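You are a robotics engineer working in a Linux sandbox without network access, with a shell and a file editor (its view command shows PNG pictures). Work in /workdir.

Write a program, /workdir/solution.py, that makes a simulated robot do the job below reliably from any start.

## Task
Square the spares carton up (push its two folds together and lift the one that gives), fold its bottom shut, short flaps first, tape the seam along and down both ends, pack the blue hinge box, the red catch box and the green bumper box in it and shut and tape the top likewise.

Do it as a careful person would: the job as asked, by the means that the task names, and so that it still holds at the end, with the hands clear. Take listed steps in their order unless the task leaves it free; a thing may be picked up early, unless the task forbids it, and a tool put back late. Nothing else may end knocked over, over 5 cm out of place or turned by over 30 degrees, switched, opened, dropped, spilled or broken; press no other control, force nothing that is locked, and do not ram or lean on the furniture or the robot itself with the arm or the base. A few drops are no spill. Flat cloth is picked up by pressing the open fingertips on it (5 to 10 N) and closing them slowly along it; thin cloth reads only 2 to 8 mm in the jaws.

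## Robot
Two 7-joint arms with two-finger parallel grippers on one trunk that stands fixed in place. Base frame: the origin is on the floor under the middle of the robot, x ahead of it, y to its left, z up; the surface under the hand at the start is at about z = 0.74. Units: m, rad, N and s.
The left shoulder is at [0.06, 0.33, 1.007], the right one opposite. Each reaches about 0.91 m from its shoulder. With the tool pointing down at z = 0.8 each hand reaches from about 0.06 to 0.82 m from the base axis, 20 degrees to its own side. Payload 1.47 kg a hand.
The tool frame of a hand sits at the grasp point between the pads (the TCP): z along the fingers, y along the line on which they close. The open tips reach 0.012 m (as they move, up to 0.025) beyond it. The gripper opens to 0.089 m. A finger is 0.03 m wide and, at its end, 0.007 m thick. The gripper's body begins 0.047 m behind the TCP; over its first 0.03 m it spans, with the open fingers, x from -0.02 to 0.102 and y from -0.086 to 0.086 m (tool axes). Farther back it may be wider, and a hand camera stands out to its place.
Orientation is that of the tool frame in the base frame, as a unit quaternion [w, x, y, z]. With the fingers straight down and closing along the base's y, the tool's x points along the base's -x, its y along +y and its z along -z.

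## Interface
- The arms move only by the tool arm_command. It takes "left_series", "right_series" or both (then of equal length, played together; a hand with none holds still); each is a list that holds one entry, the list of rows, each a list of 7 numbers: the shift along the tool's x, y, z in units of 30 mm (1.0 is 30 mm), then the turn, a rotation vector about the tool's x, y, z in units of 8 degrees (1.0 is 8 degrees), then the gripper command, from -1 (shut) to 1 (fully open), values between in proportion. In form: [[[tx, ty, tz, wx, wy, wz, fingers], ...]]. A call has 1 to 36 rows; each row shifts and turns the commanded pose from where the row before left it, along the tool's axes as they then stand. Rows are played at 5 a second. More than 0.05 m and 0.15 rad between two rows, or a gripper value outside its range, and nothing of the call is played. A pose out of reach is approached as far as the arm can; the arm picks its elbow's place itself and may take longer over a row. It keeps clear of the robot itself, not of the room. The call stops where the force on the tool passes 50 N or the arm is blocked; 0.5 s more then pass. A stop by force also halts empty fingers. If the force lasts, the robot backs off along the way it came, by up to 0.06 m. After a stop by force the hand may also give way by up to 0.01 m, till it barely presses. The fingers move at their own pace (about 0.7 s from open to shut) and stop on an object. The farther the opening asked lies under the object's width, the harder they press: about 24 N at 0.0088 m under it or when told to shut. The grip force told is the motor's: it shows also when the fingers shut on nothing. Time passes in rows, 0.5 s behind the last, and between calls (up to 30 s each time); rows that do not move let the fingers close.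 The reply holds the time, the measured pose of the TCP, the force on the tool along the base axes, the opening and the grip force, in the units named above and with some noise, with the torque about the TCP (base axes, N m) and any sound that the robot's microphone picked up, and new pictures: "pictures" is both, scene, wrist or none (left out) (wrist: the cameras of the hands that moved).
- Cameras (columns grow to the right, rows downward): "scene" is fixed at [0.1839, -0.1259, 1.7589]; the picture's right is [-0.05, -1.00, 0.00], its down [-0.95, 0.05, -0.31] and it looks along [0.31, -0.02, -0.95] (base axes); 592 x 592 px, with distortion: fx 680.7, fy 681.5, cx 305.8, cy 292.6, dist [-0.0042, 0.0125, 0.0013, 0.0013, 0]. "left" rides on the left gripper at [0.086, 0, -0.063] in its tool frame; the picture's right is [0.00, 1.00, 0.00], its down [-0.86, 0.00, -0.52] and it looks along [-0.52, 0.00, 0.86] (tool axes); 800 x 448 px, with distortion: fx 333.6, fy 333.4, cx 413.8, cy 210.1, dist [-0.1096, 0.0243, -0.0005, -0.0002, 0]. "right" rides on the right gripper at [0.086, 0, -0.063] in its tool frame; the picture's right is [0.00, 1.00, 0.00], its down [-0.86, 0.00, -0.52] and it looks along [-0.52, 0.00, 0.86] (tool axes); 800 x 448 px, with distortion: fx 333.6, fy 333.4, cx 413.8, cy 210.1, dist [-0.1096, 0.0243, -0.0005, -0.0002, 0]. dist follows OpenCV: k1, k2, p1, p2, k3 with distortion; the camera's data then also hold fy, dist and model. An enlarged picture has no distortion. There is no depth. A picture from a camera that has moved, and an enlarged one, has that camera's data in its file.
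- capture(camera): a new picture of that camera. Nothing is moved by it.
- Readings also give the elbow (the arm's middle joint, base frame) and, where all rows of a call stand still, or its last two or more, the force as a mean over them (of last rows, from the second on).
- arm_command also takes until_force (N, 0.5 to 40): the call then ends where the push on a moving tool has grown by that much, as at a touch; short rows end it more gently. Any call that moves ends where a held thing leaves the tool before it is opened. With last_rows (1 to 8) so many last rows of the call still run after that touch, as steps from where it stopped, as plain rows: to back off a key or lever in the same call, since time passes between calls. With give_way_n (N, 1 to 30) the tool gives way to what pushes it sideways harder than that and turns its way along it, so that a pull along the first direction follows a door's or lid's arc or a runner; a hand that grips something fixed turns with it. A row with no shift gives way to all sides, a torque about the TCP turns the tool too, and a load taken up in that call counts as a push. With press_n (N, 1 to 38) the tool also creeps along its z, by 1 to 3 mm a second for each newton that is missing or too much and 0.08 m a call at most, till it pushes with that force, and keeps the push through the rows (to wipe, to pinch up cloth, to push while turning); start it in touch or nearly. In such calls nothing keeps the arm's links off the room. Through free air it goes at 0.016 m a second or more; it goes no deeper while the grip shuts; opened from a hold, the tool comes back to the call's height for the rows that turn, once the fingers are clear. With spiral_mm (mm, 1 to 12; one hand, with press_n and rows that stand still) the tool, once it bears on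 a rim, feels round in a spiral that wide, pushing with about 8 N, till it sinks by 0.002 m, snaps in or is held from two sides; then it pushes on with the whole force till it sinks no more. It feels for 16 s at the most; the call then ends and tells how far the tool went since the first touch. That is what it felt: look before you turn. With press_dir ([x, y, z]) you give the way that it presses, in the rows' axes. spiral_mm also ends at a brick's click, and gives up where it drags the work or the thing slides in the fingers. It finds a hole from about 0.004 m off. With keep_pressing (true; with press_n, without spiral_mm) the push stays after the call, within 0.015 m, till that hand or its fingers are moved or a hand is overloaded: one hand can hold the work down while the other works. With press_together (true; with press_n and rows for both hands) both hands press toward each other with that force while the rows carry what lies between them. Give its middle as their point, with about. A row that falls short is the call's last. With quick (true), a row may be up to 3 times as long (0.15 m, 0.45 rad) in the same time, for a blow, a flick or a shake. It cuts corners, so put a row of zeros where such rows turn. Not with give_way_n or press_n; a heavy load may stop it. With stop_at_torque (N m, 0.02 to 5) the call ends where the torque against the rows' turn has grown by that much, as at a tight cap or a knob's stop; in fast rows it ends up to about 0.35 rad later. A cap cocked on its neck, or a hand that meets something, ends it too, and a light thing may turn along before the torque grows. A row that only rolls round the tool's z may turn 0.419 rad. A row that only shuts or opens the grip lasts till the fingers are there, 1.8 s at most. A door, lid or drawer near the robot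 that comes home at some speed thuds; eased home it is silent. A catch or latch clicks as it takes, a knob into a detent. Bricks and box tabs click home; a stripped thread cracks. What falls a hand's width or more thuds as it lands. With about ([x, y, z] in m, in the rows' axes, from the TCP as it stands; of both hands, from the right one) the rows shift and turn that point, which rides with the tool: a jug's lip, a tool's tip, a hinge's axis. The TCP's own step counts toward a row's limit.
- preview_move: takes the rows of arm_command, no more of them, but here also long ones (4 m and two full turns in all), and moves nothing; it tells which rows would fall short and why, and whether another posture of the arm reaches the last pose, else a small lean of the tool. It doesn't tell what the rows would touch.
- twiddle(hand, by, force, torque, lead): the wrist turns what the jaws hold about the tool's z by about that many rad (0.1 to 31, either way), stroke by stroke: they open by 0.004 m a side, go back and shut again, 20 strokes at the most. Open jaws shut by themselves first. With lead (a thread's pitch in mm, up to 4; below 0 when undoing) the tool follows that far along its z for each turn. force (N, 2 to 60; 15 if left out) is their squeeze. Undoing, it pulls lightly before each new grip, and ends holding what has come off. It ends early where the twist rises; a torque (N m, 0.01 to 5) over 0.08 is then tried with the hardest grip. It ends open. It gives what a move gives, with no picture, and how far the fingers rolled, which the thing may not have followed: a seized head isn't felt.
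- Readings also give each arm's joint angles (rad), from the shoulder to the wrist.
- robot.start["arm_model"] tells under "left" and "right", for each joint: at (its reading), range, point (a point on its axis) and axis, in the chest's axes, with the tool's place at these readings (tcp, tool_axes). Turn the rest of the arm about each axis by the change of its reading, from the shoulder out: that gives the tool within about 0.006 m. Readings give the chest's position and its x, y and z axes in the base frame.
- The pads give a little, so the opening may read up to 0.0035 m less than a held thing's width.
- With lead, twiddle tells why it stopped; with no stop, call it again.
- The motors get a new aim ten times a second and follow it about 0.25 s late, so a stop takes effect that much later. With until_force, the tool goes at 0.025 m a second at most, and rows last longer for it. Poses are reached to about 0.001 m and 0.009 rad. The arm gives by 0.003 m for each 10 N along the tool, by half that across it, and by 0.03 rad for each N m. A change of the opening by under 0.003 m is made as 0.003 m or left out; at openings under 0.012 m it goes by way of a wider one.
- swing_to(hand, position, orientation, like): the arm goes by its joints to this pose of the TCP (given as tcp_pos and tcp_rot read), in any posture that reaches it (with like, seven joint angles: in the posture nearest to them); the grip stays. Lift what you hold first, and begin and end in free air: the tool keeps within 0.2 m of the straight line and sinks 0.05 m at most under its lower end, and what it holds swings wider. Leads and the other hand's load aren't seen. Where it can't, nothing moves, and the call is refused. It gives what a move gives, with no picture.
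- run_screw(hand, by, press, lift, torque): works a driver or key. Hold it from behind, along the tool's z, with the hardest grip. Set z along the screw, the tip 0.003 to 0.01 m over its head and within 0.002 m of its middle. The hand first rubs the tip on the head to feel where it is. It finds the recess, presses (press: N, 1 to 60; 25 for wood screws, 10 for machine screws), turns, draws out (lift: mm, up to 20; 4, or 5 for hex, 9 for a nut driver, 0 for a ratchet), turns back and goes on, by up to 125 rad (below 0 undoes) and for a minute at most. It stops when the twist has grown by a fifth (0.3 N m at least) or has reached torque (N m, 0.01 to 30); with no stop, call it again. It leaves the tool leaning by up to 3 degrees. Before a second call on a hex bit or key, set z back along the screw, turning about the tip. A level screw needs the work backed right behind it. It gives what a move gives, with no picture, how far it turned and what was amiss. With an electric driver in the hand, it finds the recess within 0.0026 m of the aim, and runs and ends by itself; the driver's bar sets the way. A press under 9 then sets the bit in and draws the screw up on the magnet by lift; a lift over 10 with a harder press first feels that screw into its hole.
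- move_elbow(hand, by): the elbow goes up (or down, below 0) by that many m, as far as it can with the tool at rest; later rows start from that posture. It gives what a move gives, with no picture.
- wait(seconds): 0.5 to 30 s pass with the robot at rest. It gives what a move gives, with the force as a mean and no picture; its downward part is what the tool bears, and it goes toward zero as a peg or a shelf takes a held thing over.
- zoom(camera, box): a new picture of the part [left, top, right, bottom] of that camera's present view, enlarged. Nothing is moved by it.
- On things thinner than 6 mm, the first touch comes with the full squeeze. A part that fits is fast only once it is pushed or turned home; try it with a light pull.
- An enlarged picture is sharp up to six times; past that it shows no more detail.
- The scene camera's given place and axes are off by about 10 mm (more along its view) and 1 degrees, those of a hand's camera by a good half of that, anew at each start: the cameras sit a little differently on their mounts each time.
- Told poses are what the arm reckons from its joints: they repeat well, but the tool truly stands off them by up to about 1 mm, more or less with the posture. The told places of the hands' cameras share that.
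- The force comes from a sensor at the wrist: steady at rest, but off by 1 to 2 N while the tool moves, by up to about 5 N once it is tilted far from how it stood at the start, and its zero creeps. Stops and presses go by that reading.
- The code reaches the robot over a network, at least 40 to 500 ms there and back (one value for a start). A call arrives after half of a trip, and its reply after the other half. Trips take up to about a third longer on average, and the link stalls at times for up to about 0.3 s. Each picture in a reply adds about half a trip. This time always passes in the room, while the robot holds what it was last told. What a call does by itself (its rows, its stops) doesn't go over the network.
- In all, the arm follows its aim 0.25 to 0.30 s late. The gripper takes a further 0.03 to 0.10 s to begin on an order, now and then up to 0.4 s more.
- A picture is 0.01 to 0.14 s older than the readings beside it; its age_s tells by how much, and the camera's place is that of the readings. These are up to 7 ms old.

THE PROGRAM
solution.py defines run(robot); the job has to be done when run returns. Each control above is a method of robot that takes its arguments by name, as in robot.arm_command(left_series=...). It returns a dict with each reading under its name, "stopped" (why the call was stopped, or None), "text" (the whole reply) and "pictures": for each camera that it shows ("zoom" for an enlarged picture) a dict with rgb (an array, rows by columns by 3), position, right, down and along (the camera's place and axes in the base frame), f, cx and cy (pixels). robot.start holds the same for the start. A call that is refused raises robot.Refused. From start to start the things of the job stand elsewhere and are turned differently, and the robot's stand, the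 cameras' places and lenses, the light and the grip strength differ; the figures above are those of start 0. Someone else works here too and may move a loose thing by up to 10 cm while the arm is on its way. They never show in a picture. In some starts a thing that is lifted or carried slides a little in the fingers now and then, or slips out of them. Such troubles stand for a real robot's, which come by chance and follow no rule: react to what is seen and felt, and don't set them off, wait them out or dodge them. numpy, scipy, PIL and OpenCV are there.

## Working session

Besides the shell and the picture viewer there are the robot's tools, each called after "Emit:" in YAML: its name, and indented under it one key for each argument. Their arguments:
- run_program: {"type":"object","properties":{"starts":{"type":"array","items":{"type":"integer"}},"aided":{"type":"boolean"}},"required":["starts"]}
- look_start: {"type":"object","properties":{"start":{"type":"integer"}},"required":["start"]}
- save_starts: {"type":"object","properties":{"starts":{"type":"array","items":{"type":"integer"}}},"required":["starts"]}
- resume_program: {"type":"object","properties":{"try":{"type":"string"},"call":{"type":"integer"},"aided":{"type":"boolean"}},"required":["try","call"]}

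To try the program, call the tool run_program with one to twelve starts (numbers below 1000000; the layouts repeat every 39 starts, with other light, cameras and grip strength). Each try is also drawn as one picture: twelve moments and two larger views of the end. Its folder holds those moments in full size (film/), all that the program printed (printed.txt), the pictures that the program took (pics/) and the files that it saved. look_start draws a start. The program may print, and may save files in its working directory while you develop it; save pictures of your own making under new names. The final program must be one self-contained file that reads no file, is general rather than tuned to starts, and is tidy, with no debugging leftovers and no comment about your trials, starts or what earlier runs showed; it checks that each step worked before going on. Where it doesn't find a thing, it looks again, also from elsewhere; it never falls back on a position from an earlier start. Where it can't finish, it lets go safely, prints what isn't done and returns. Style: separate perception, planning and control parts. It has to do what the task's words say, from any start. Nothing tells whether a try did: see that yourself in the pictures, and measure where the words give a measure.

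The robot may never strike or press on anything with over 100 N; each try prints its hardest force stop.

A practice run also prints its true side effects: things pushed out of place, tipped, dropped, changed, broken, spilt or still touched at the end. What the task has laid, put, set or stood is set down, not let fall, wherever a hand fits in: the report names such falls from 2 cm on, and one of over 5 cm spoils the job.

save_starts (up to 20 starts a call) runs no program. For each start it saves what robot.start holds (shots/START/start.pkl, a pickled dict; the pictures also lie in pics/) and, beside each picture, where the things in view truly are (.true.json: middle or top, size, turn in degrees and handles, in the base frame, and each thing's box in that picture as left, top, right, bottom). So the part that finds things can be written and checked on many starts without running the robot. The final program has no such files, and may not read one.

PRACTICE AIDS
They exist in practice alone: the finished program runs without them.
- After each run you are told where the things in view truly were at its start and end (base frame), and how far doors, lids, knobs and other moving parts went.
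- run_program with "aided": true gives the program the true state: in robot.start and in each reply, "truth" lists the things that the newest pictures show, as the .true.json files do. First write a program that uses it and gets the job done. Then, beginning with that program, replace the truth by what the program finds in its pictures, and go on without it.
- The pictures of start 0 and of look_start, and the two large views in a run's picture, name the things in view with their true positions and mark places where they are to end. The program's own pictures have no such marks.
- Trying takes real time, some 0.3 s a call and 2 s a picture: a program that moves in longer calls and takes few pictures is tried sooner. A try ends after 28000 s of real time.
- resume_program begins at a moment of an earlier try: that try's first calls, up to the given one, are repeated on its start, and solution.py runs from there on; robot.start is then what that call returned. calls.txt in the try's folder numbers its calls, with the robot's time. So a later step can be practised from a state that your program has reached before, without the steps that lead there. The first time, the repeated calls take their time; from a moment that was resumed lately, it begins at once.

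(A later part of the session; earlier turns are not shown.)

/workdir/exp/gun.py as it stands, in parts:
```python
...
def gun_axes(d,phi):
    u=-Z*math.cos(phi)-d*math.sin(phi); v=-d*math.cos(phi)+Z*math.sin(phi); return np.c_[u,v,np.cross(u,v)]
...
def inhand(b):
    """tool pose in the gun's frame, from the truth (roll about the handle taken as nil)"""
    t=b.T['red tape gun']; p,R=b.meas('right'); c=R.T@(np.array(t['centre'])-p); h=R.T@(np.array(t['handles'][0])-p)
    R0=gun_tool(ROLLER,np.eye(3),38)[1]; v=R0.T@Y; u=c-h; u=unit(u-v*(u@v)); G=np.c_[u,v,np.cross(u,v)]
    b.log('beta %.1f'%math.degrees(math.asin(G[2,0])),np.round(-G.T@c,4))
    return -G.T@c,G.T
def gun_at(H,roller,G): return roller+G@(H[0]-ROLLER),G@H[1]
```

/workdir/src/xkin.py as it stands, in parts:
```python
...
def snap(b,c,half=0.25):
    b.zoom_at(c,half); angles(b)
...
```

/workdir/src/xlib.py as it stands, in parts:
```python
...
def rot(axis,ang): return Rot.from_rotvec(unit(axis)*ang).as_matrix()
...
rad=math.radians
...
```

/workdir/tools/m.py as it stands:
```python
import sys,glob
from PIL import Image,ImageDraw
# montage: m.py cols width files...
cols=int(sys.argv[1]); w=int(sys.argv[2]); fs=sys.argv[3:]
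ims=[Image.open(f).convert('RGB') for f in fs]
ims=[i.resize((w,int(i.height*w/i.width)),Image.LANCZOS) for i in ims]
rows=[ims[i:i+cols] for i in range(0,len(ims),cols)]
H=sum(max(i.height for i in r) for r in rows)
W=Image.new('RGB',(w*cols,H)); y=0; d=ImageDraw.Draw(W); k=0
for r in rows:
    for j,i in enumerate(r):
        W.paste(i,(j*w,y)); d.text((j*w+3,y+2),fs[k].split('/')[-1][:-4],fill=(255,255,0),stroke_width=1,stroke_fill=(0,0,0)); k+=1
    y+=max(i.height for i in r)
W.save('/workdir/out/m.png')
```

```bash
cd /workdir; cat src/xlib.py src/xkin.py exp/gun.py exp/cart.py exp/e8.py; cat tools/b.sh tools/s.sh
```

```text
import math, pickle, os, json
import numpy as np
import cv2
from scipy.spatial.transform import Rotation as Rot

def unit(v):
    v=np.asarray(v,float); return v/np.linalg.norm(v)
def rot(axis,ang): return Rot.from_rotvec(unit(axis)*ang).as_matrix()
X,Y,Z=np.eye(3)
rad=math.radians
def frame(z,x=None,y=None):
    z=unit(z)
    if x is not None:
        x=np.asarray(x,float); x=unit(x-z*(x@z)); y=np.cross(z,x)
    else:
        y=np.asarray(y,float); y=unit(y-z*(y@z)); x=np.cross(y,z)
    return np.column_stack([x,y,z])
DOWN=frame(-Z,x=-X)
def qmat(q): return Rot.from_quat([q[1],q[2],q[3],q[0]]).as_matrix()
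def mquat(R):
    q=Rot.from_matrix(R).as_quat(); return [float(q[3]),float(q[0]),float(q[1]),float(q[2])]
def rv(R): return Rot.from_matrix(R).as_rotvec()
def gcmd(gap): return float(np.clip(gap/0.0887*2-1,-1,1))
class Bot:
    def __init__(s,robot):
        s.r=robot; s.strict=True; s.again=True; s.f=open('log.txt','w'); s.n=0; s.hist=[]
        s.last=dict(robot.start); s.T={}
        s.cmd={h:s.meas(h) for h in ('left','right')}
        s.grip={h:(gcmd(s.last[h+'_finger_gap']) if s.last[h+'_gripper_force']<5 else -1.) for h in ('left','right')}
        s.take(robot.start,0)
        s.scene=robot.start['pictures'].get('scene') or s.cap('scene')['pictures']['scene']
    def log(s,*a):
        print(*a,file=s.f,flush=True)
    def take(s,r,inc=1):
        s.n+=inc
        s.last.update(r)
        for t in r.get('truth') or []: s.T[t['name']]=t
        s.hist.append({k:v for k,v in r.items() if k!='pictures'})
        return r
    def save(s): pickle.dump(s.hist,open('hist.pkl','wb'))
    def meas(s,h): return np.array(s.last[h+'_tcp_pos']),qmat(s.last[h+'_tcp_rot'])
    def call(s,name,**k): return s.take(getattr(s.r,name)(**k))
    def st(s,tag='',hands=('left','right'),pos=False):
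        o=f"[{s.n}] {tag}"
        for h in hands:
            p,R=s.meas(h); e=(p-s.cmd[h][0])*1000
            F=np.array(s.last[h+'_ft_force'])
            if getattr(s,'B',None) is not None: F=s.B.T@F; e=s.B.T@e
            o+=f" |{h[0]}"+(f" p{np.round(p,4).tolist()}" if pos else '')+(" e%.0f,%.0f,%.0f"%tuple(e) if abs(e).max()>1.5 else '')+" F %.1f,%.1f,%.1f"%tuple(F)
            if s.last[h+'_gripper_force']>3: o+=" g%.1f"%(s.last[h+'_finger_gap']*1000)
        s.log(o)
    def play(s,left=None,right=None,**k):
        """left/right: lists of (p,R,grip) one per row"""
        P={h:v for h,v in (('left',left),('right',right)) if v is not None}
        n=max(len(v) for v in P.values())
        for h in P: P[h]=list(P[h])+[P[h][-1]]*(n-len(P[h]))
        pics=k.pop('pictures','none')
        for i in range(0,n,36):
            a={}
            for h,v in P.items():
                p,R=s.cmd[h]; rows=[]
                for (q,S,g) in v[i:i+36]:
                    g=s.grip[h] if g is None else g
                    rows.append([*map(float,R.T@(q-p)/0.03),*map(float,rv(R.T@S)/rad(8)),float(g)])
                    p,R=q,S; s.grip[h]=g
                a[h+'_series']=[rows]; s.cmd[h]=(p,R)
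            r=s.call('arm_command',pictures=pics if i+36>=n else 'none',**a,**k)
            odd=[l for l in r['text'].split('\n') if not l.startswith(('left_','right_','chest','clock','left joints','right joints'))]
            if odd: s.log('   !!',' '.join(odd).replace('approached as far as the arm can','').replace('the force on the tool changed by as much as was asked','touch').split('; the commanded')[0][:200])
            short=any('out of reach' in l for l in odd)
            if short and s.strict: s.st('short'); s.save(); raise SystemExit
            if r['stopped'] or short or 'press_n' in k or 'give_way_n' in k:
                for h in P: s.cmd[h]=s.meas(h)
            if r['stopped'] and 'left the tool' in r['stopped'] and s.again:
                import re; j=int(re.search(r'row (\d+)',r['stopped']).group(1)); return s.play(**{h:v[i+j-1:] for h,v in P.items()},pictures=pics,**k)
            if r['stopped'] or short: break
        return r
    def seg(s,a,b,n,g=None):
        w=rv(a[1].T@b[1])
        return [(a[0]+(b[0]-a[0])*i/n,a[1]@Rot.from_rotvec(w*i/n).as_matrix(),g) for i in range(1,n+1)]
    def go(s,left=None,right=None,v=0.2,w=0.6,hold=0,**k):
        """left/right: (p,R[,grip]) or list of them (same count)"""
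        P={h:([t] if isinstance(t,tuple) else t) for h,t in (('left',left),('right',right)) if t is not None}
        out={h:[] for h in P}; cur={h:s.cmd[h] for h in P}
        for i in range(max(len(t) for t in P.values())):
            n=1; tg={}
            for h in P:
                t=P[h][min(i,len(P[h])-1)]
                p=cur[h][0] if t[0] is None else np.asarray(t[0],float); R=cur[h][1] if t[1] is None else t[1]
                tg[h]=(p,R,t[2] if len(t)>2 else None)
                n=max(n,math.ceil(np.linalg.norm(p-cur[h][0])/(v*.2)-1e-6),math.ceil(np.linalg.norm(rv(cur[h][1].T@R))/(w*.2)-1e-6))
            for h in P:
                out[h]+=s.seg(cur[h],tg[h],n,tg[h][2]); cur[h]=tg[h][:2]
        for h in P: out[h]+=[out[h][-1]]*hold
        return s.play(**out,**k)
    def setgrip(s,left=None,right=None,**k):
        return s.play(**{h:[(*s.cmd[h],g)] for h,g in (('left',left),('right',right)) if g is not None},**k)
    def swing(s,h,p,R,like=None):
        k={} if like is None else {'like':[float(x) for x in like]}
        r=s.call('swing_to',hand=h,position=[float(x) for x in p],orientation=mquat(R),**k)
        s.cmd[h]=(np.array(p,float),R) if not r['stopped'] else s.meas(h)
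        return r
    def cap(s,c): return s.call('capture',camera=c)
    def zoom_at(s,p,half,c='scene'):
        cam=s.scene
        d=np.asarray(p)-cam['position']; z=d@cam['along']
        u=cam['cx']+cam['f']*(d@cam['right'])/z; v=cam['cy']+cam['f']*(d@cam['down'])/z; k=half*cam['f']/z
        u=np.clip(u,k,592-k); v=np.clip(v,k,592-k)
        return s.call('zoom',camera=c,box=[int(u-k),int(v-k),int(u+k),int(v+k)])
def look_pose(cam_pos,target,up):
    """tool pose whose camera stands at cam_pos and looks at target; up = picture's up"""
    al=unit(np.asarray(target,float)-cam_pos); dn=-np.asarray(up,float); dn=unit(dn-al*(dn@al)); ri=np.cross(dn,al)
    C=np.column_stack([[0,1,0],unit([-0.857,0,-0.515]),unit([-0.515,0,0.857])])
    R=np.column_stack([ri,dn,al])@C.T
    return np.asarray(cam_pos,float)-R@np.array([0.086,0,-0.063]),R

# ---- kinematics
_P=np.array([[0,0,0],[0,0,0],[0,0,.293],[.0525,0,.293],[-.025,0,.6355],[-.025,0,.6355],[-.101,0,.7325]])
_TCP=np.array([-.101,0,.8823]); _R0=np.diag([-1.,-1,1])
LO=np.array([-3.054,-2.024,-3.054,-0.052,-3.054,-1.658,-3.054]); HI=np.array([3.054,2.059,3.054,3.159,3.054,3.106,3.054])
SH={'left':np.array([.06,.33,1.007]),'right':np.array([.06,-.33,1.007])}
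def fk(h,q):
    sg=-1 if h=='left' else 1
    R=np.eye(3); o=SH[h].copy(); prev=np.zeros(3); pts=np.empty((7,3)); ax=np.empty((7,3))
    for i in range(7):
        o=o+R@(_P[i]-prev); prev=_P[i]; pts[i]=o
        if i%2==0:
            c,s=math.cos(q[i]),sg*math.sin(q[i]); ax[i]=sg*R[:,2]; R=R@np.array([[c,-s,0],[s,c,0],[0,0,1]])
        else:
            c,s=math.cos(q[i]),math.sin(q[i]); ax[i]=R[:,1]; R=R@np.array([[c,0,s],[0,1,0],[-s,0,c]])
    return o+R@(_TCP-prev),R@_R0,pts,ax
def logR(R):
    v=np.array([R[2,1]-R[1,2],R[0,2]-R[2,0],R[1,0]-R[0,1]])*.5; s=math.sqrt(v@v); c=(R[0,0]+R[1,1]+R[2,2]-1)/2
    if s<1e-6: return v if c>0 else rv(R)
    return v*(math.atan2(s,c)/s)
def ik(h,p,R,q0,it=60,up=0.0):
    q=np.array(q0,float)
    for k in range(it):
        t,S,pts,ax=fk(h,q)
        e=np.r_[p-t,0.3*logR(R@S.T)]
        n=math.sqrt(e@e)
        if n<2e-4 and (not up or k>it*0.7): return q,n
        J=np.vstack([np.cross(ax,t-pts).T,0.3*ax.T])
        Ji=J.T@np.linalg.inv(J@J.T+1e-4*np.eye(6))
        dq=Ji@(e*min(1,0.1/n))
        if up and k<it*0.7:
            g=np.zeros(7); g[:3]=np.cross(ax[:3],pts[3]-pts[:3])[:,2]*up
            g+=-2*np.maximum(0,q-(HI-.4))+2*np.maximum(0,LO+.4-q)
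            dq+=(np.eye(7)-Ji@J)@g*0.5
        q=np.clip(q+dq*min(1,0.4/max(1e-9,abs(dq).max())),LO,HI)
    return q,n
def best_ik(h,p,R,tries=12,seed=0):
    rs=np.random.RandomState(seed); out=[]
    for i in range(tries):
        q0=np.array([0,.3,0,1.6,0,1.2,0])+rs.uniform(-1,1,7)*[1,.6,1,.5,2.5,1,2.8]
        q,n=ik(h,p,R,q0,80,up=1.0)
        if n<1e-3:
            pts=fk(h,q)[2]; out.append((min(0.5,np.minimum(q-LO,HI-q).min())+pts[3,2]-0.02*abs(q[[0,2,4]]).sum(),q))
    return max(out,key=lambda t:t[0])[1] if out else None
def sw(b,h,p,R):
    p=np.asarray(p,float); q=best_ik(h,p,R)
    try: b.swing(h,p,R,q)
    except b.r.Refused as e: b.log('REFUSED',e)
def angles(b):
    o=''
    for t in b.last.get('truth') or []:
        n=t['name'].replace('spares carton','').strip()
        if 'now' in t: o+=f" {''.join(w[:2] if i==0 else w[0] for i,w in enumerate(n.split()))}={t['now']:.0f}"
        elif n=='': o+=f" C{t['centre']} y{t['yaw']} t{t['tilt']}"
    b.log('      ',o)
def snap(b,c,half=0.25):
    b.zoom_at(c,half); angles(b)
def lean(d,t):
    """tool pointing down, camera on the side -d, tip leading towards d by tilt t"""
    return frame(-Z*math.cos(t)+d*math.sin(t),x=-d)
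def travel(b,lift=0.0,**T):
    k={a:T.pop(a) for a in list(T) if a not in ('left','right')}
    P={}
    for h,t in T.items():
        q0=np.array(b.last[h+'_joint angles']); p1=np.asarray(t[0],float); R1=t[1]; g=t[2] if len(t)>2 else None
        best=None
        for d5 in (0,1.5,-1.5):
          for q7 in (-2,0,2):
            s=q0.copy(); s[6]=q7; s[4]=np.clip(s[4]+d5,-3,3)
            q,n=ik(h,p1,R1,s,50,up=1.0)
            c=n*1e3+np.abs(q-q0)@[1,1,1,1,.7,.5,.2]-5*min(0.3,np.minimum(q-LO,HI-q).min())
            if best is None or c<best[0]: best=(c,q,n)
        if best[2]>1e-3: b.log('no ik',h,best[2])
        P[h]=(q0,best[1],b.cmd[h][0],p1,R1,g)
    n=2
    while True:
        out={}; ok=True
        for h,(q0,q1,p0,p1,R1,g) in P.items():
            rows=[]; pp,RR=b.cmd[h]
            for i in range(1,n+1):
                s=i/n; R=fk(h,q0+(q1-q0)*s)[1] if i<n else R1
                p=p0+(p1-p0)*s+Z*lift*math.sin(math.pi*s)
                if np.linalg.norm(p-pp)>0.045 or np.linalg.norm(logR(RR.T@R))>0.14: ok=False
                rows.append((p,R,g)); pp,RR=p,R
            out[h]=rows
        if ok: break
        n=int(n*1.15)+1
    return b.play(**out,**k)
def main(robot):
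    b=Bot(robot)
    try: go(b)
    except SystemExit:
        try: b.cap('scene')
        except Exception: pass
    b.save()
run=main
ROLLER=np.array([0.1415,-0.0505,0]); GRIP=np.array([-0.056,-0.017,0.004])
def gun_axes(d,phi):
    u=-Z*math.cos(phi)-d*math.sin(phi); v=-d*math.cos(phi)+Z*math.sin(phi); return np.c_[u,v,np.cross(u,v)]
def gun_tool(roller,G,beta):
    beta=rad(beta)
    return roller+G@(GRIP-ROLLER),frame(-G[:,2]*math.cos(beta)+G[:,0]*math.sin(beta),x=G[:,0])
def gunlog(b):
    t=b.T['red tape gun']; p,R=b.meas('right'); b.log('gun',t['centre'],t['yaw'],t['tilt'],t.get('handles'),np.round(R.T@(np.array(t['centre'])-p),4),np.round(R.T@(np.array(t['handles'][0])-p),4),b.last['right_moment'])
def inhand(b):
    """tool pose in the gun's frame, from the truth (roll about the handle taken as nil)"""
    t=b.T['red tape gun']; p,R=b.meas('right'); c=R.T@(np.array(t['centre'])-p); h=R.T@(np.array(t['handles'][0])-p)
    R0=gun_tool(ROLLER,np.eye(3),38)[1]; v=R0.T@Y; u=c-h; u=unit(u-v*(u@v)); G=np.c_[u,v,np.cross(u,v)]
    b.log('beta %.1f'%math.degrees(math.asin(G[2,0])),np.round(-G.T@c,4))
    return -G.T@c,G.T
def gun_at(H,roller,G): return roller+G@(H[0]-ROLLER),G@H[1]
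def tipd(gap):
    s=np.clip((gap/2+0.0268-0.035)/0.055,-1,1); return 0.012+0.055*math.sqrt(1-s*s)-0.042
def truth_carton(b):
    """centre of the tube, axes (ex, ey, en) from the listed pivots"""
    T={t['name'].replace('spares carton','').strip():t for t in b.last['truth']}
    o={}
    for k in ('front','back','left','right'):
        for e in ('top','bottom'):
            t=T.get(f'{k} {e} flap')
            if t: o[k[0]+e[0]]=np.array(t['pivot'])
    return o
def plog(b):
    b.log('      ',{k:np.round(v,3).tolist() for k,v in truth_carton(b).items()})
def clamp(c,ex,theta,side,half,beta=35,gap=0.06):
    """hand pressing the end wall at c+side*ex*half"""
    ey=np.cross(Z,ex); n=Z*math.cos(theta)+ey*math.sin(theta); be=rad(beta)
    R=frame(-side*ex*math.cos(be)-n*math.sin(be),x=-n)
    return (c+side*ex*half-R@np.array([-0.015,0,tipd(gap)]),R,gcmd(gap))
def on_flap(hinge,out,ang,r,R,gap=0.0,t=0.00175):
    """fingertips on a flap's outer face; ang 0 = standing up, 90 = shut"""
    a=rad(ang); along=Z*math.cos(a)-out*math.sin(a); n=out*math.cos(a)+Z*math.sin(a)
    s=0.015*abs(n@R[:,0])+(0.007+gap/2)*abs(n@R[:,1])
    return (hinge+along*r+n*(t+s)-R[:,2]*tipd(gap),R,gcmd(gap))
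def two(b,L,**k): return b.go(left=[l[0] for l in L],right=[l[1] for l in L],**k)
def go(b):
    c=np.array([.4302,-.192,.9137]); d=rot(Z,rad(-131.5))@X; en=np.cross(Z,d); b.B=np.c_[d,en,Z]
    H=inhand(b)
    T=lambda s,z,phi,w=0:gun_at(H,c+d*s+Z*z+en*w,gun_axes(d,rad(phi)))
    def st(t):
        b.st(t,['right'])
        if b.last['right_finger_gap']<.01: raise SystemExit
    b.go(right=[T(-.075,.025,0),T(-.075,.007,0)],v=.05,hold=2); st('on')
    p,R=b.meas('left'); b.go(left=[(p+Z*.02,None,1),(p+Z*.03-en*.15,None,1),(p+Z*.06-en*.15+Y*.15+X*.05,None,1)],v=.15)
    for s,phi in ((-.055,5),(-.035,10),(-.015,20),(.005,30),(.025,40),(.045,50),(.065,60),(.085,65)):
        b.go(right=T(s,.006,phi),v=.04,w=.3,hold=2); st(s)
    inhand(b)
    m=-en*math.cos(rad(60))-d*math.sin(rad(60)); R=lean(-m,rad(20))
    L=lambda z,g=.088:(c-d*.05+Z*(z+.005)-R[:,2]*tipd(g),R,gcmd(g))
    travel(b,left=L(.06)); b.go(left=[L(.01),L(-.014)],v=.05,hold=2); b.st(); snap(b,c,.18)
    for a in (0,30,60,90):
        b.go(right=T(.098+.010*math.sin(rad(a)),-.003+.011*math.cos(rad(a)),70),v=.03,hold=3); st(a)
    for z in (-.015,-.03,-.045,-.06):
        b.go(right=T(.107,z,70),v=.03,hold=3); st(z)
    for phi in (60,50,45,40,35):
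        b.go(right=T(.116,-.06,phi),v=.03,w=.2,hold=3); st(phi)
#!/bin/bash
cd /workdir; cat src/xlib.py src/xkin.py "$@" > solution.py; python3 -m py_compile solution.py && echo built
#!/bin/bash
# short log + montage of last N pictures
d=$(ls -dt /workdir/runs/*/ | head -1); cd $d; echo $d
sed -E 's/, /,/g; s/ (riw|baw|ritf|letf|frtf|batf)=[-0-9]+//g' log.txt | cut -c1-${W:-260}; tail -5 printed.txt | cut -c1-300
python3 /workdir/tools/m.py ${2:-3} ${3:-500} $(ls pics/*.png | tail -${1:-3})
```

```bash
cd /workdir; cat runs/031_start1/log.txt | cut -c1-200; cat runs/031_start1/calls.txt | tail -32 | cut -c1-160; ls runs/031_start1 runs/031_start1/pics runs/031_start1/film
```

```text
beta 47.8 [-0.0629 -0.0175  0.0006]
   !! heard: rip
[2] on |r e-0,0,4 F 0.8,-0.9,2.7 g22.0
   !! stopped in row 4 (left hand): the held thing left the tool
   !! heard: rip
[5] -0.055 |r e1,1,5 F 0.7,-0.5,2.3 g22.0
   !! heard: rip
[6] -0.035 |r e-0,2,5 F 1.1,-0.8,2.3 g22.0
   !! heard: rip
[7] -0.015 |r e0,1,5 F 1.2,-0.8,2.7 g22.0
   !! heard: rip
[8] 0.005 |r e0,1,4 F 0.5,-0.7,0.8 g22.0
   !! heard: rip
[9] 0.025 |r e-0,1,4 F 1.0,-0.6,0.2 g22.0
   !! heard: rip
[10] 0.045 |r e0,1,3 F 1.5,-0.7,-1.2 g22.0
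   !! heard: rip, rip
[11] 0.065 |r e0,0,4 F 1.2,-0.5,0.2 g22.0
   !! heard: rip
[12] 0.085 |r e-0,1,3 F 1.5,-0.9,1.1 g22.0
beta 47.6 [-0.0623 -0.0174  0.0004]
[14]  |l e-1,2,14 F -0.9,-1.3,15.3 |r e0,1,4 F 1.2,-0.3,0.1 g22.0
        C[0.378, -0.142, 0.861] y-131.0 t90 lebf=90 frbf=90 babf=90 lew=87 baw=93 ribf=90 riw=87 frtf=-1
[16] 0 |r e-1,0,2 F 1.7,-0.5,-2.4 g22.0
[17] 30 |r e0,1,3 F 1.5,-0.7,-1.9 g22.0
[18] 60 |r e1,1,4 F 5.0,-1.1,2.0 g22.0
[19] 90 |r e2,1,5 F 7.6,-1.3,5.1 g22.4
[20] -0.015 |r e-0,0,5 F 3.8,-1.6,5.1 g25.2
[21] -0.03 |r e-0,-0,5 F 2.3,-1.1,5.0 g28.8
[22] -0.045 |r e-1,-1,5 F 1.8,-2.2,5.1 g32.4
[23] -0.06 |r e-1,-2,5 F 1.4,-1.7,4.5 g36.0
[24] 60 |r e-0,-1,5 F 1.3,-1.6,4.7 g36.8
[25] 50 |r e0,0,6 F 0.9,-1.2,4.8 g38.8
[26] 45 |r e0,0,6 F 2.3,-1.7,5.9 g39.6
[27] 40 |r e1,0,7 F 2.1,-1.8,6.7 g40.8
[28] 35 |r e0,-0,7 F 2.4,-1.8,5.6 g41.6
201 373.6 s arm_command
202 375.6 s arm_command
203 378.9 s arm_command
204 379.0 s zoom
205 379.2 s capture
206 382.3 s arm_command
207 384.1 s arm_command
208 386.9 s arm_command
209 388.9 s arm_command
210 391.0 s arm_command
211 393.6 s arm_command
212 396.1 s arm_command
213 398.6 s arm_command
214 401.0 s arm_command
215 403.4 s arm_command
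216 405.5 s arm_command
217 408.2 s arm_command
218 410.8 s arm_command
219 411.0 s zoom
220 413.3 s arm_command
221 414.7 s arm_command
222 416.2 s arm_command
223 417.7 s arm_command
224 419.5 s arm_command
225 421.4 s arm_command
226 423.4 s arm_command
227 425.2 s arm_command
228 427.7 s arm_command
229 430.3 s arm_command
230 432.4 s arm_command
231 434.4 s arm_command
232 436.5 s arm_command
runs/031_start1:
calls.txt
film
film.png
hist.pkl
log.txt
pics
printed.txt
solution.py

runs/031_start1/film:
00_379s.png
01_379s.png
02_379s.png
03_379s.png
04_379s.png
05_401s.png
06_401s.png
07_423s.png
08_423s.png
09_423s.png
10_437s.png
11_437s.png

runs/031_start1/pics:
258_zoom.json
258_zoom.png
259_scene.json
259_scene.png
274_zoom.json
274_zoom.png
```

View /workdir/out/m.png

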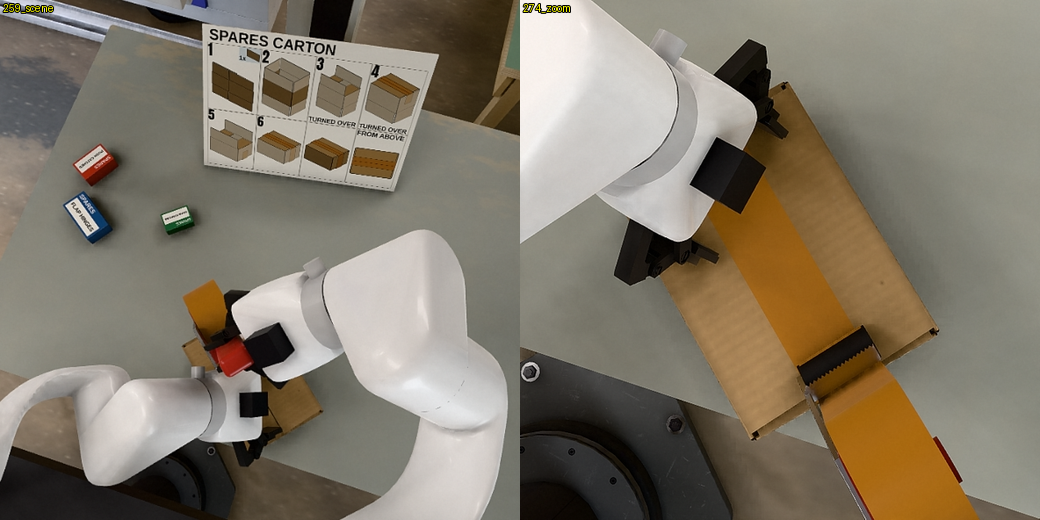

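View /workdir/start0/pics/000_scene.png

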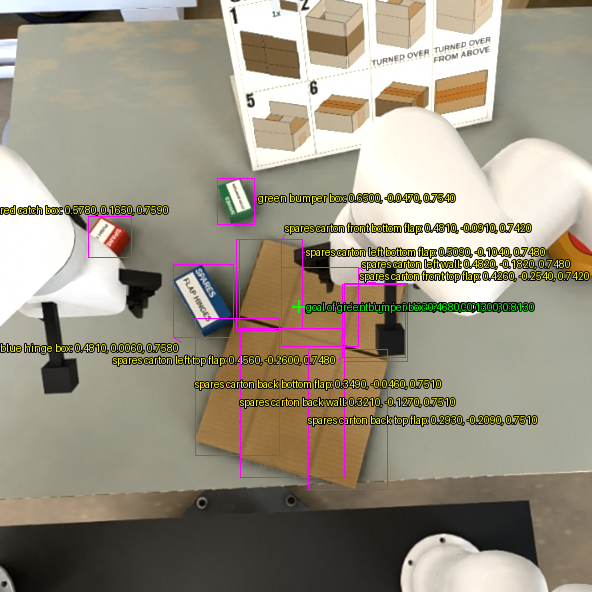

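```bash
cd /workdir; python3 tools/m.py 2 700 runs/031_start1/film/06_401s.png runs/031_start1/film/08_423s.png runs/031_start1/film/09_423s.png runs/031_start1/film/11_437s.png; cat runs/031_start1/printed.txt | tail -30 | cut -c1-250
```

```text
(no output)
```

View /workdir/out/m.png

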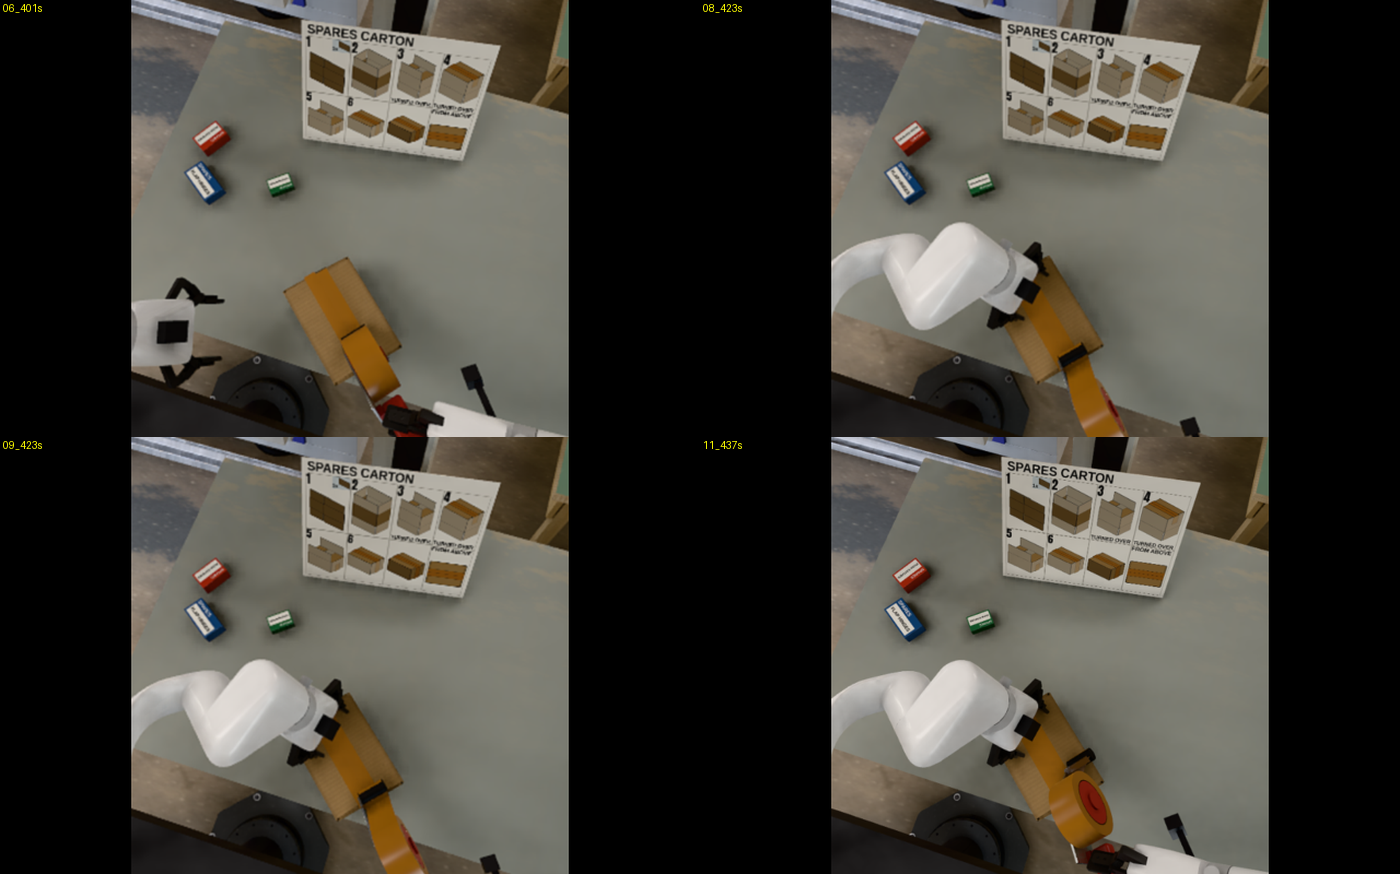

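```bash
cd /workdir; ls runs/012_*/pics runs/013_*/pics runs/014_*/pics runs/015_*/pics | grep -v json | tr '\n' ' '
```

```text
runs/012_start9/pics: 000_left.png 000_right.png 000_scene.png 007_right.png 008_right.png 011_right.png 014_zoom.png 015_left.png 028_zoom.png 029_left.png 034_zoom.png 035_left.png  runs/013_start9/pics: 000_left.png 000_right.png 000_scene.png 007_right.png 008_right.png 009_right.png 012_right.png 015_zoom.png 028_zoom.png 033_zoom.png  runs/014_start9/pics: 016_scene.png 030_zoom.png 043_zoom.png 056_zoom.png  runs/015_start9/pics: 017_scene.png 033_zoom.png 047_zoom.png 
```

```bash
cd /workdir; python3 tools/m.py 2 800 runs/012_start9/pics/007_right.png runs/012_start9/pics/008_right.png runs/013_start9/pics/009_right.png runs/013_start9/pics/012_right.png
```

```text
(no output)
```

View /workdir/out/m.png

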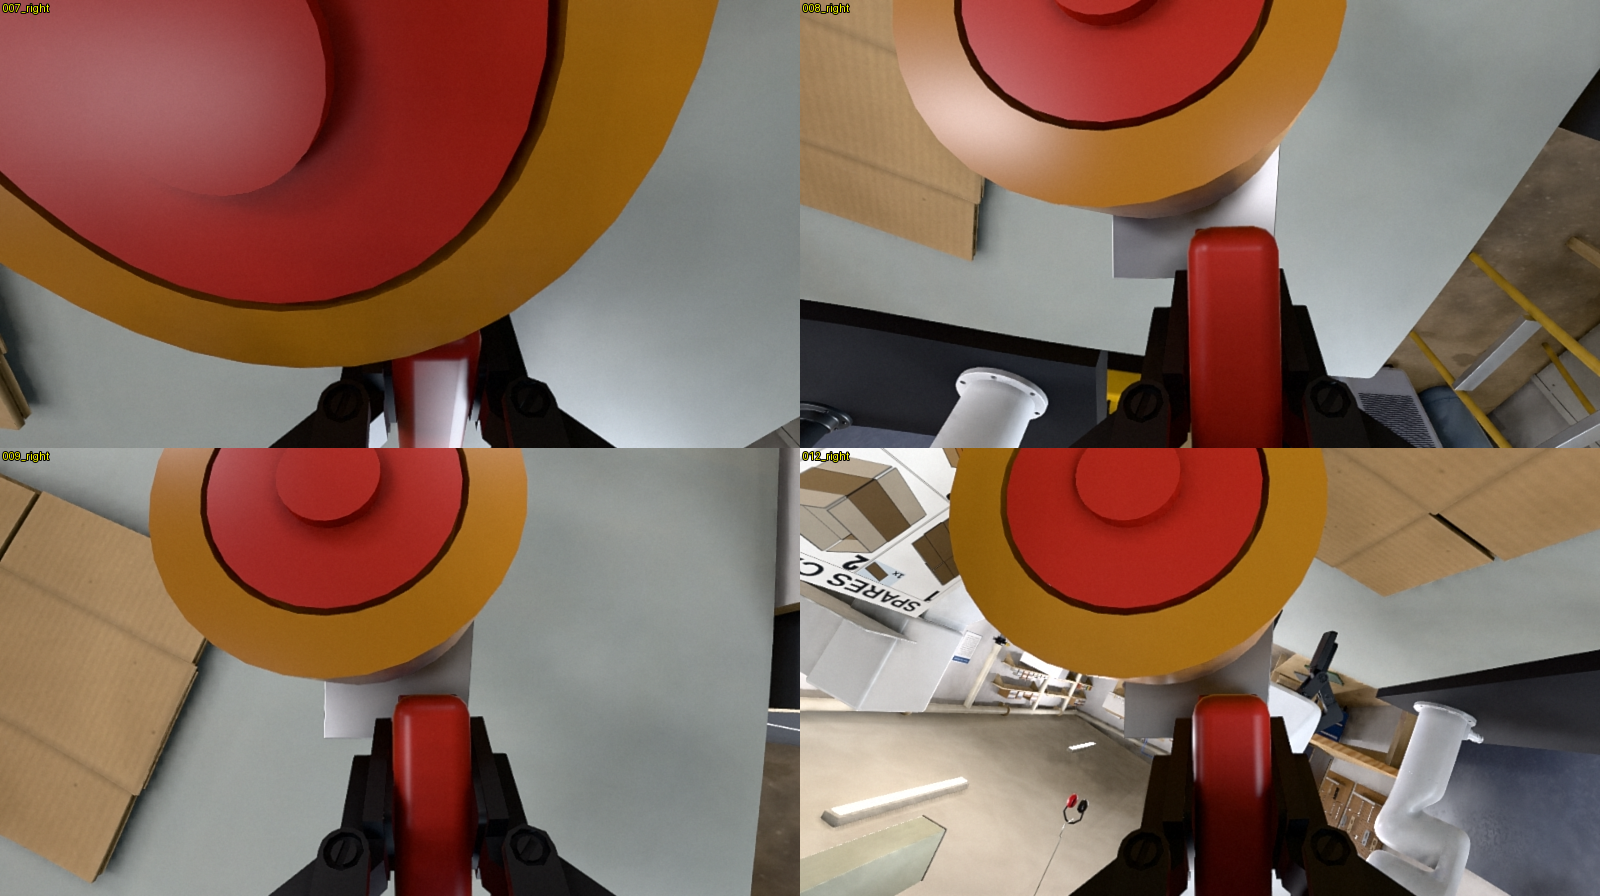

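```bash
cd /workdir; cat > exp/e9.py <<'EOF'
def go(b):
    c=np.array([.4302,-.192,.9137]); d=rot(Z,rad(-131.5))@X; en=np.cross(Z,d); b.B=np.c_[d,en,Z]
    b.grip['right']=-1.
    H=inhand(b)
    T=lambda s,z,phi,w=0:gun_at(H,c+d*s+Z*z+en*w,gun_axes(d,rad(phi)))
    def st(t):
        b.st(t,['right'])
        if b.last['right_finger_gap']<.01: raise SystemExit
    b.go(right=T(.096,.008,70),v=.04,w=.3,hold=2); st('end')
    b.go(right=[T(.105,.018,75),T(.125,.012,80),T(.130,-.008,80)],v=.04,w=.3,hold=2); st('out')
    for s in (.120,.116,.112,.108):
        b.go(right=T(s,-.008,80),v=.03,hold=3); st(s)
    for z in (-.02,-.035,-.05,-.065):
        b.go(right=T(.108,z,80),v=.03,hold=3); st(z)
    snap(b,c,.18)
    for phi in (70,60,50,45,40,35):
        b.go(right=T(.114,-.065,phi),v=.03,w=.2,hold=3); st(phi)
    snap(b,c,.18)
EOF
tools/b.sh exp/gun.py exp/cart.py exp/e9.py
```

```text
built
```

Emit:
resume_program:
  try: "031_start1"
  call: 219
  aided: true

```text
start 1: the program ran to its end; ended at 445 s after 19 calls; force stops 0; side effects: spares carton back bottom is still touched; spares carton front bottom is still touched; spares tape gun is still touched; picture: runs/032_start1/film.png
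truly, at the start (base frame, m): spares carton middle [0.59, -0.112, 0.742], turned -78.0 degrees; blue hinge box middle [0.642, 0.242, 0.758], turned -125.0 degrees; spares carton inside top [0.546, -0.121, 0.813], turned -78.0 degrees; red catch box middle [0.759, 0.272, 0.759], turned 149.0 degrees; green bumper box middle [0.694, 0.061, 0.754], turned 129.0 degrees; spares carton back bottom flap middle [0.534, -0.267, 0.751], turned to 0.0 degrees (shut 90.0, open 0.0); spares carton front bottom flap middle [0.505, -0.13, 0.742], turned to 0.0 degrees (shut 90.0, open 0.0); spares carton left bottom flap middle [0.503, -0.099, 0.748], turned to 0.0 degrees (shut 90.0, open 0.0); spares carton back wall middle [0.618, -0.249, 0.751], turned to 178.0 degrees (shut 90.0, open 0.0); spares carton left wall middle [0.584, -0.083, 0.748], turned to 2.0 degrees (shut 90.0, open 0.0); spares carton left top flap middle [0.664, -0.066, 0.748], turned to 0.0 degrees (shut 90.0, open 0.0); spares carton back top flap middle [0.703, -0.231, 0.751], turned to 0.0 degrees (shut 90.0, open 0.0); spares carton front top flap middle [0.674, -0.094, 0.742], turned to 0.0 degrees (shut 90.0, open 0.0)
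truly, at the end (base frame, m): spares carton middle [0.383, -0.143, 0.861], turned -130.0 degrees; blue hinge box middle [0.642, 0.242, 0.758], turned -125.0 degrees; spares carton inside top [0.438, -0.189, 0.906], turned -130.0 degrees; red catch box middle [0.759, 0.272, 0.759], turned 149.0 degrees; green bumper box middle [0.694, 0.061, 0.754], turned 129.0 degrees; spares carton left bottom flap middle [0.478, -0.14, 0.908], turned to 90.0 degrees (shut 90.0, open 0.0); spares carton front bottom flap middle [0.411, -0.166, 0.912], turned to 90.3 degrees (shut 90.0, open 0.0); spares carton back bottom flap middle [0.462, -0.218, 0.912], turned to 90.3 degrees (shut 90.0, open 0.0); spares carton left wall middle [0.502, -0.114, 0.861], turned to 87.2 degrees (shut 90.0, open 0.0); red tape gun middle [0.327, -0.311, 0.993], turned 49.0 degrees; spares carton back wall middle [0.489, -0.241, 0.861], turned to 92.8 degrees (shut 90.0, open 0.0); spares carton right bottom flap middle [0.395, -0.243, 0.908], turned to 90.0 degrees (shut 90.0, open 0.0); spares carton right wall middle [0.371, -0.27, 0.861], turned to 87.2 degrees (shut 90.0, open 0.0); spares carton front top flap middle [0.382, -0.142, 0.775], turned to -2.5 degrees (shut 90.0, open 0.0)
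truly, parts that move: spares carton back bottom flap turns from 90 (shut) to 0 (open) degrees: 0 at the start, 0 to 90.3 on the way, 90.3 at the end; spares carton front bottom flap turns from 90 (shut) to 0 (open) degrees: 0 at the start, 0 to 90.3 on the way, 90.3 at the end; spares carton left bottom flap turns from 90 (shut) to 0 (open) degrees: 0 at the start, 0 to 90.1 on the way, 90 at the end; spares carton back wall turns from 90 (shut) to 0 (open) degrees: 178 at the start, 92.8 to 178 on the way, 92.8 at the end; spares carton left wall turns from 90 (shut) to 0 (open) degrees: 2 at the start, 2 to 87.2 on the way, 87.2 at the end; spares carton left top flap turns from 90 (shut) to 0 (open) degrees: 0 at the start, 0 to 0 on the way, 0 at the end; spares carton back top flap turns from 90 (shut) to 0 (open) degrees: 0 at the start, 0 to 0 on the way, 0 at the end; spares carton front top flap turns from 90 (shut) to 0 (open) degrees: 0 at the start, -2.9 to 2 on the way, -2.5 at the end
```

```bash
cd /workdir; tools/s.sh 2 2 600
```

```text
/workdir/runs/032_start1/
beta 47.8 [-0.0626 -0.0187  0.0003]
[2] end |r F 0.7,-0.8,1.4 g22.0
[3] out |r e-0,-0,-2 F 0.9,-1.0,-4.8 g22.0
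[4] 0.12 |r F 1.6,-1.0,-5.0 g22.0
[5] 0.116 |r F 1.4,-1.1,-4.7 g22.0
   !! heard: rip
[6] 0.112 |r e2,1,-1 F 7.2,-1.1,-4.8 g22.0
[7] 0.108 |r e2,1,-1 F 8.0,-0.7,-4.5 g22.0
   !! heard: rip
[8] -0.02 |r e2,1,-1 F 8.2,-0.9,-4.4 g22.0
   !! heard: rip
[9] -0.035 |r e2,1,-1 F 8.5,-1.2,-4.1 g22.0
[10] -0.05 |r e2,1,-1 F 8.1,-1.5,-4.1 g22.0
[11] -0.065 |r e2,1,-1 F 7.8,-1.1,-4.3 g22.0
        C[0.384,-0.143,0.861] y-130.0 t90 lebf=90 frbf=90 babf=90 lew=87 ribf=90
[13] 70 |r F 1.1,-0.9,-5.2 g22.0
[14] 60 |r F 1.0,-0.8,-5.3 g22.0
[15] 50 |r F 1.4,-1.1,-5.3 g22.0
[16] 45 |r F 1.4,-1.1,-5.2 g22.0
[17] 40 |r F 1.3,-0.7,-5.3 g22.0
[18] 35 |r e2,1,2 F 8.8,-1.5,-1.0 g22.0
        C[0.383,-0.143,0.861] y-130.0 t90 lebf=90 frbf=90 babf=90 lew=87 ribf=90
```

View /workdir/out/m.png

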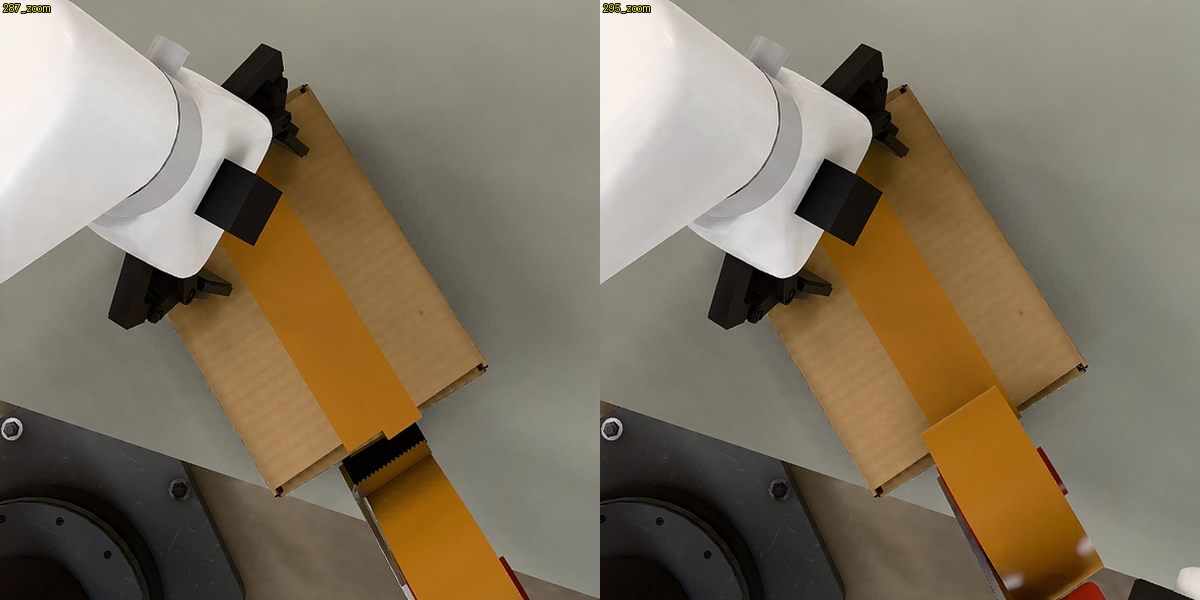

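```bash
cd /workdir; tail -3 runs/032_start1/calls.txt; cat > exp/e9.py <<'EOF'
def go(b):
    c=np.array([.4302,-.192,.9137]); d=rot(Z,rad(-131.5))@X; en=np.cross(Z,d); b.B=np.c_[d,en,Z]
    b.grip['right']=-1.
    H=inhand(b)
    T=lambda s,z,phi,w=0:gun_at(H,c+d*s+Z*z+en*w,gun_axes(d,rad(phi)))
    def st(t):
        b.st(t,['right'])
        if b.last['right_finger_gap']<.01: raise SystemExit
    for s,z in ((.125,-.065),(.13,-.075),(.13,-.085),(.13,-.095),(.13,-.105),(.13,-.115),(.13,-.125),(.14,-.125),(.16,-.125),(.18,-.125)):
        b.go(right=T(s,z,50),v=.03,w=.2,hold=3); st((s,z))
    snap(b,c,.18)
EOF
tools/b.sh exp/gun.py exp/cart.py exp/e9.py
```

```text
236 442.7 s arm_command
237 444.7 s arm_command
238 444.9 s zoom
built
```

Emit:
resume_program:
  try: "032_start1"
  call: 238
  aided: true

```text
start 1: the program ran to its end; ended at 464 s after 12 calls; force stops 0; side effects: spares carton back bottom is still touched; spares carton front bottom is still touched; spares tape gun is still touched; picture: runs/033_start1/film.png
truly, at the start (base frame, m): spares carton middle [0.59, -0.112, 0.742], turned -78.0 degrees; blue hinge box middle [0.642, 0.242, 0.758], turned -125.0 degrees; spares carton inside top [0.546, -0.121, 0.813], turned -78.0 degrees; red catch box middle [0.759, 0.272, 0.759], turned 149.0 degrees; green bumper box middle [0.694, 0.061, 0.754], turned 129.0 degrees; spares carton back bottom flap middle [0.534, -0.267, 0.751], turned to 0.0 degrees (shut 90.0, open 0.0); spares carton front bottom flap middle [0.505, -0.13, 0.742], turned to 0.0 degrees (shut 90.0, open 0.0); spares carton left bottom flap middle [0.503, -0.099, 0.748], turned to 0.0 degrees (shut 90.0, open 0.0); spares carton back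 wall middle [0.618, -0.249, 0.751], turned to 178.0 degrees (shut 90.0, open 0.0); spares carton left wall middle [0.584, -0.083, 0.748], turned to 2.0 degrees (shut 90.0, open 0.0); spares carton left top flap middle [0.664, -0.066, 0.748], turned to 0.0 degrees (shut 90.0, open 0.0); spares carton back top flap middle [0.703, -0.231, 0.751], turned to 0.0 degrees (shut 90.0, open 0.0); spares carton front top flap middle [0.674, -0.094, 0.742], turned to 0.0 degrees (shut 90.0, open 0.0)
truly, at the end (base frame, m): spares carton middle [0.383, -0.143, 0.861], turned -130.0 degrees; blue hinge box middle [0.642, 0.242, 0.758], turned -125.0 degrees; spares carton inside top [0.438, -0.189, 0.906], turned -130.0 degrees; red catch box middle [0.759, 0.272, 0.759], turned 149.0 degrees; green bumper box middle [0.694, 0.061, 0.754], turned 129.0 degrees; spares carton left bottom flap middle [0.478, -0.14, 0.908], turned to 90.0 degrees (shut 90.0, open 0.0); spares carton front bottom flap middle [0.411, -0.166, 0.912], turned to 90.3 degrees (shut 90.0, open 0.0); spares carton back bottom flap middle [0.462, -0.218, 0.912], turned to 90.3 degrees (shut 90.0, open 0.0); spares carton left wall middle [0.502, -0.114, 0.861], turned to 87.2 degrees (shut 90.0, open 0.0); red tape gun middle [0.262, -0.379, 0.917], turned 49.0 degrees; spares carton back wall middle [0.489, -0.241, 0.861], turned to 92.8 degrees (shut 90.0, open 0.0); spares carton right bottom flap middle [0.395, -0.244, 0.908], turned to 90.0 degrees (shut 90.0, open 0.0); spares carton left top flap middle [0.502, -0.114, 0.779], turned to 0.0 degrees (shut 90.0, open 0.0); spares carton right wall middle [0.37, -0.27, 0.861], turned to 87.2 degrees (shut 90.0, open 0.0); spares carton front top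 flap middle [0.382, -0.142, 0.775], turned to -2.4 degrees (shut 90.0, open 0.0)
truly, parts that move: spares carton back bottom flap turns from 90 (shut) to 0 (open) degrees: 0 at the start, 0 to 90.3 on the way, 90.3 at the end; spares carton front bottom flap turns from 90 (shut) to 0 (open) degrees: 0 at the start, 0 to 90.3 on the way, 90.3 at the end; spares carton left bottom flap turns from 90 (shut) to 0 (open) degrees: 0 at the start, 0 to 90 on the way, 90 at the end; spares carton back wall turns from 90 (shut) to 0 (open) degrees: 178 at the start, 92.8 to 178 on the way, 92.8 at the end; spares carton left wall turns from 90 (shut) to 0 (open) degrees: 2 at the start, 2 to 87.2 on the way, 87.2 at the end; spares carton left top flap turns from 90 (shut) to 0 (open) degrees: 0 at the start, 0 to 0 on the way, 0 at the end; spares carton back top flap turns from 90 (shut) to 0 (open) degrees: 0 at the start, 0 to 0 on the way, 0 at the end; spares carton front top flap turns from 90 (shut) to 0 (open) degrees: 0 at the start, -2.9 to 0 on the way, -2.4 at the end
```

```bash
cd /workdir; tools/s.sh 1 1 600
```

```text
/workdir/runs/033_start1/
beta 47.4 [-0.0629 -0.0169  0.0004]
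[2] (0.125,-0.065) |r e-2,-1,-2 F 1.0,-0.8,-5.2 g22.0
[3] (0.13,-0.075) |r e-3,-1,-2 F 1.1,-0.6,-4.9 g22.0
[4] (0.13,-0.085) |r e-3,-1,-2 F 0.9,-0.7,-4.9 g22.0
[5] (0.13,-0.095) |r e-3,-2,-2 F 1.2,-0.7,-5.2 g22.0
[6] (0.13,-0.105) |r e-3,-1,-2 F 1.4,-0.7,-5.0 g22.0
[7] (0.13,-0.115) |r e-3,-1,-2 F 1.4,-0.7,-5.2 g22.0
[8] (0.13,-0.125) |r e-4,-1,-2 F 1.3,-0.6,-4.8 g22.0
[9] (0.14,-0.125) |r e-4,-1,-2 F 1.1,-0.5,-5.2 g22.0
[10] (0.16,-0.125) |r e-4,-1,-3 F 1.2,-0.5,-5.2 g22.0
   !! heard: snap
[11] (0.18,-0.125) |r e-4,-1,-3 F 1.4,-0.9,-5.4 g22.0
        C[0.383,-0.143,0.861] y-130.0 t90 lebf=90 frbf=90 babf=90 lew=87 ribf=90
```

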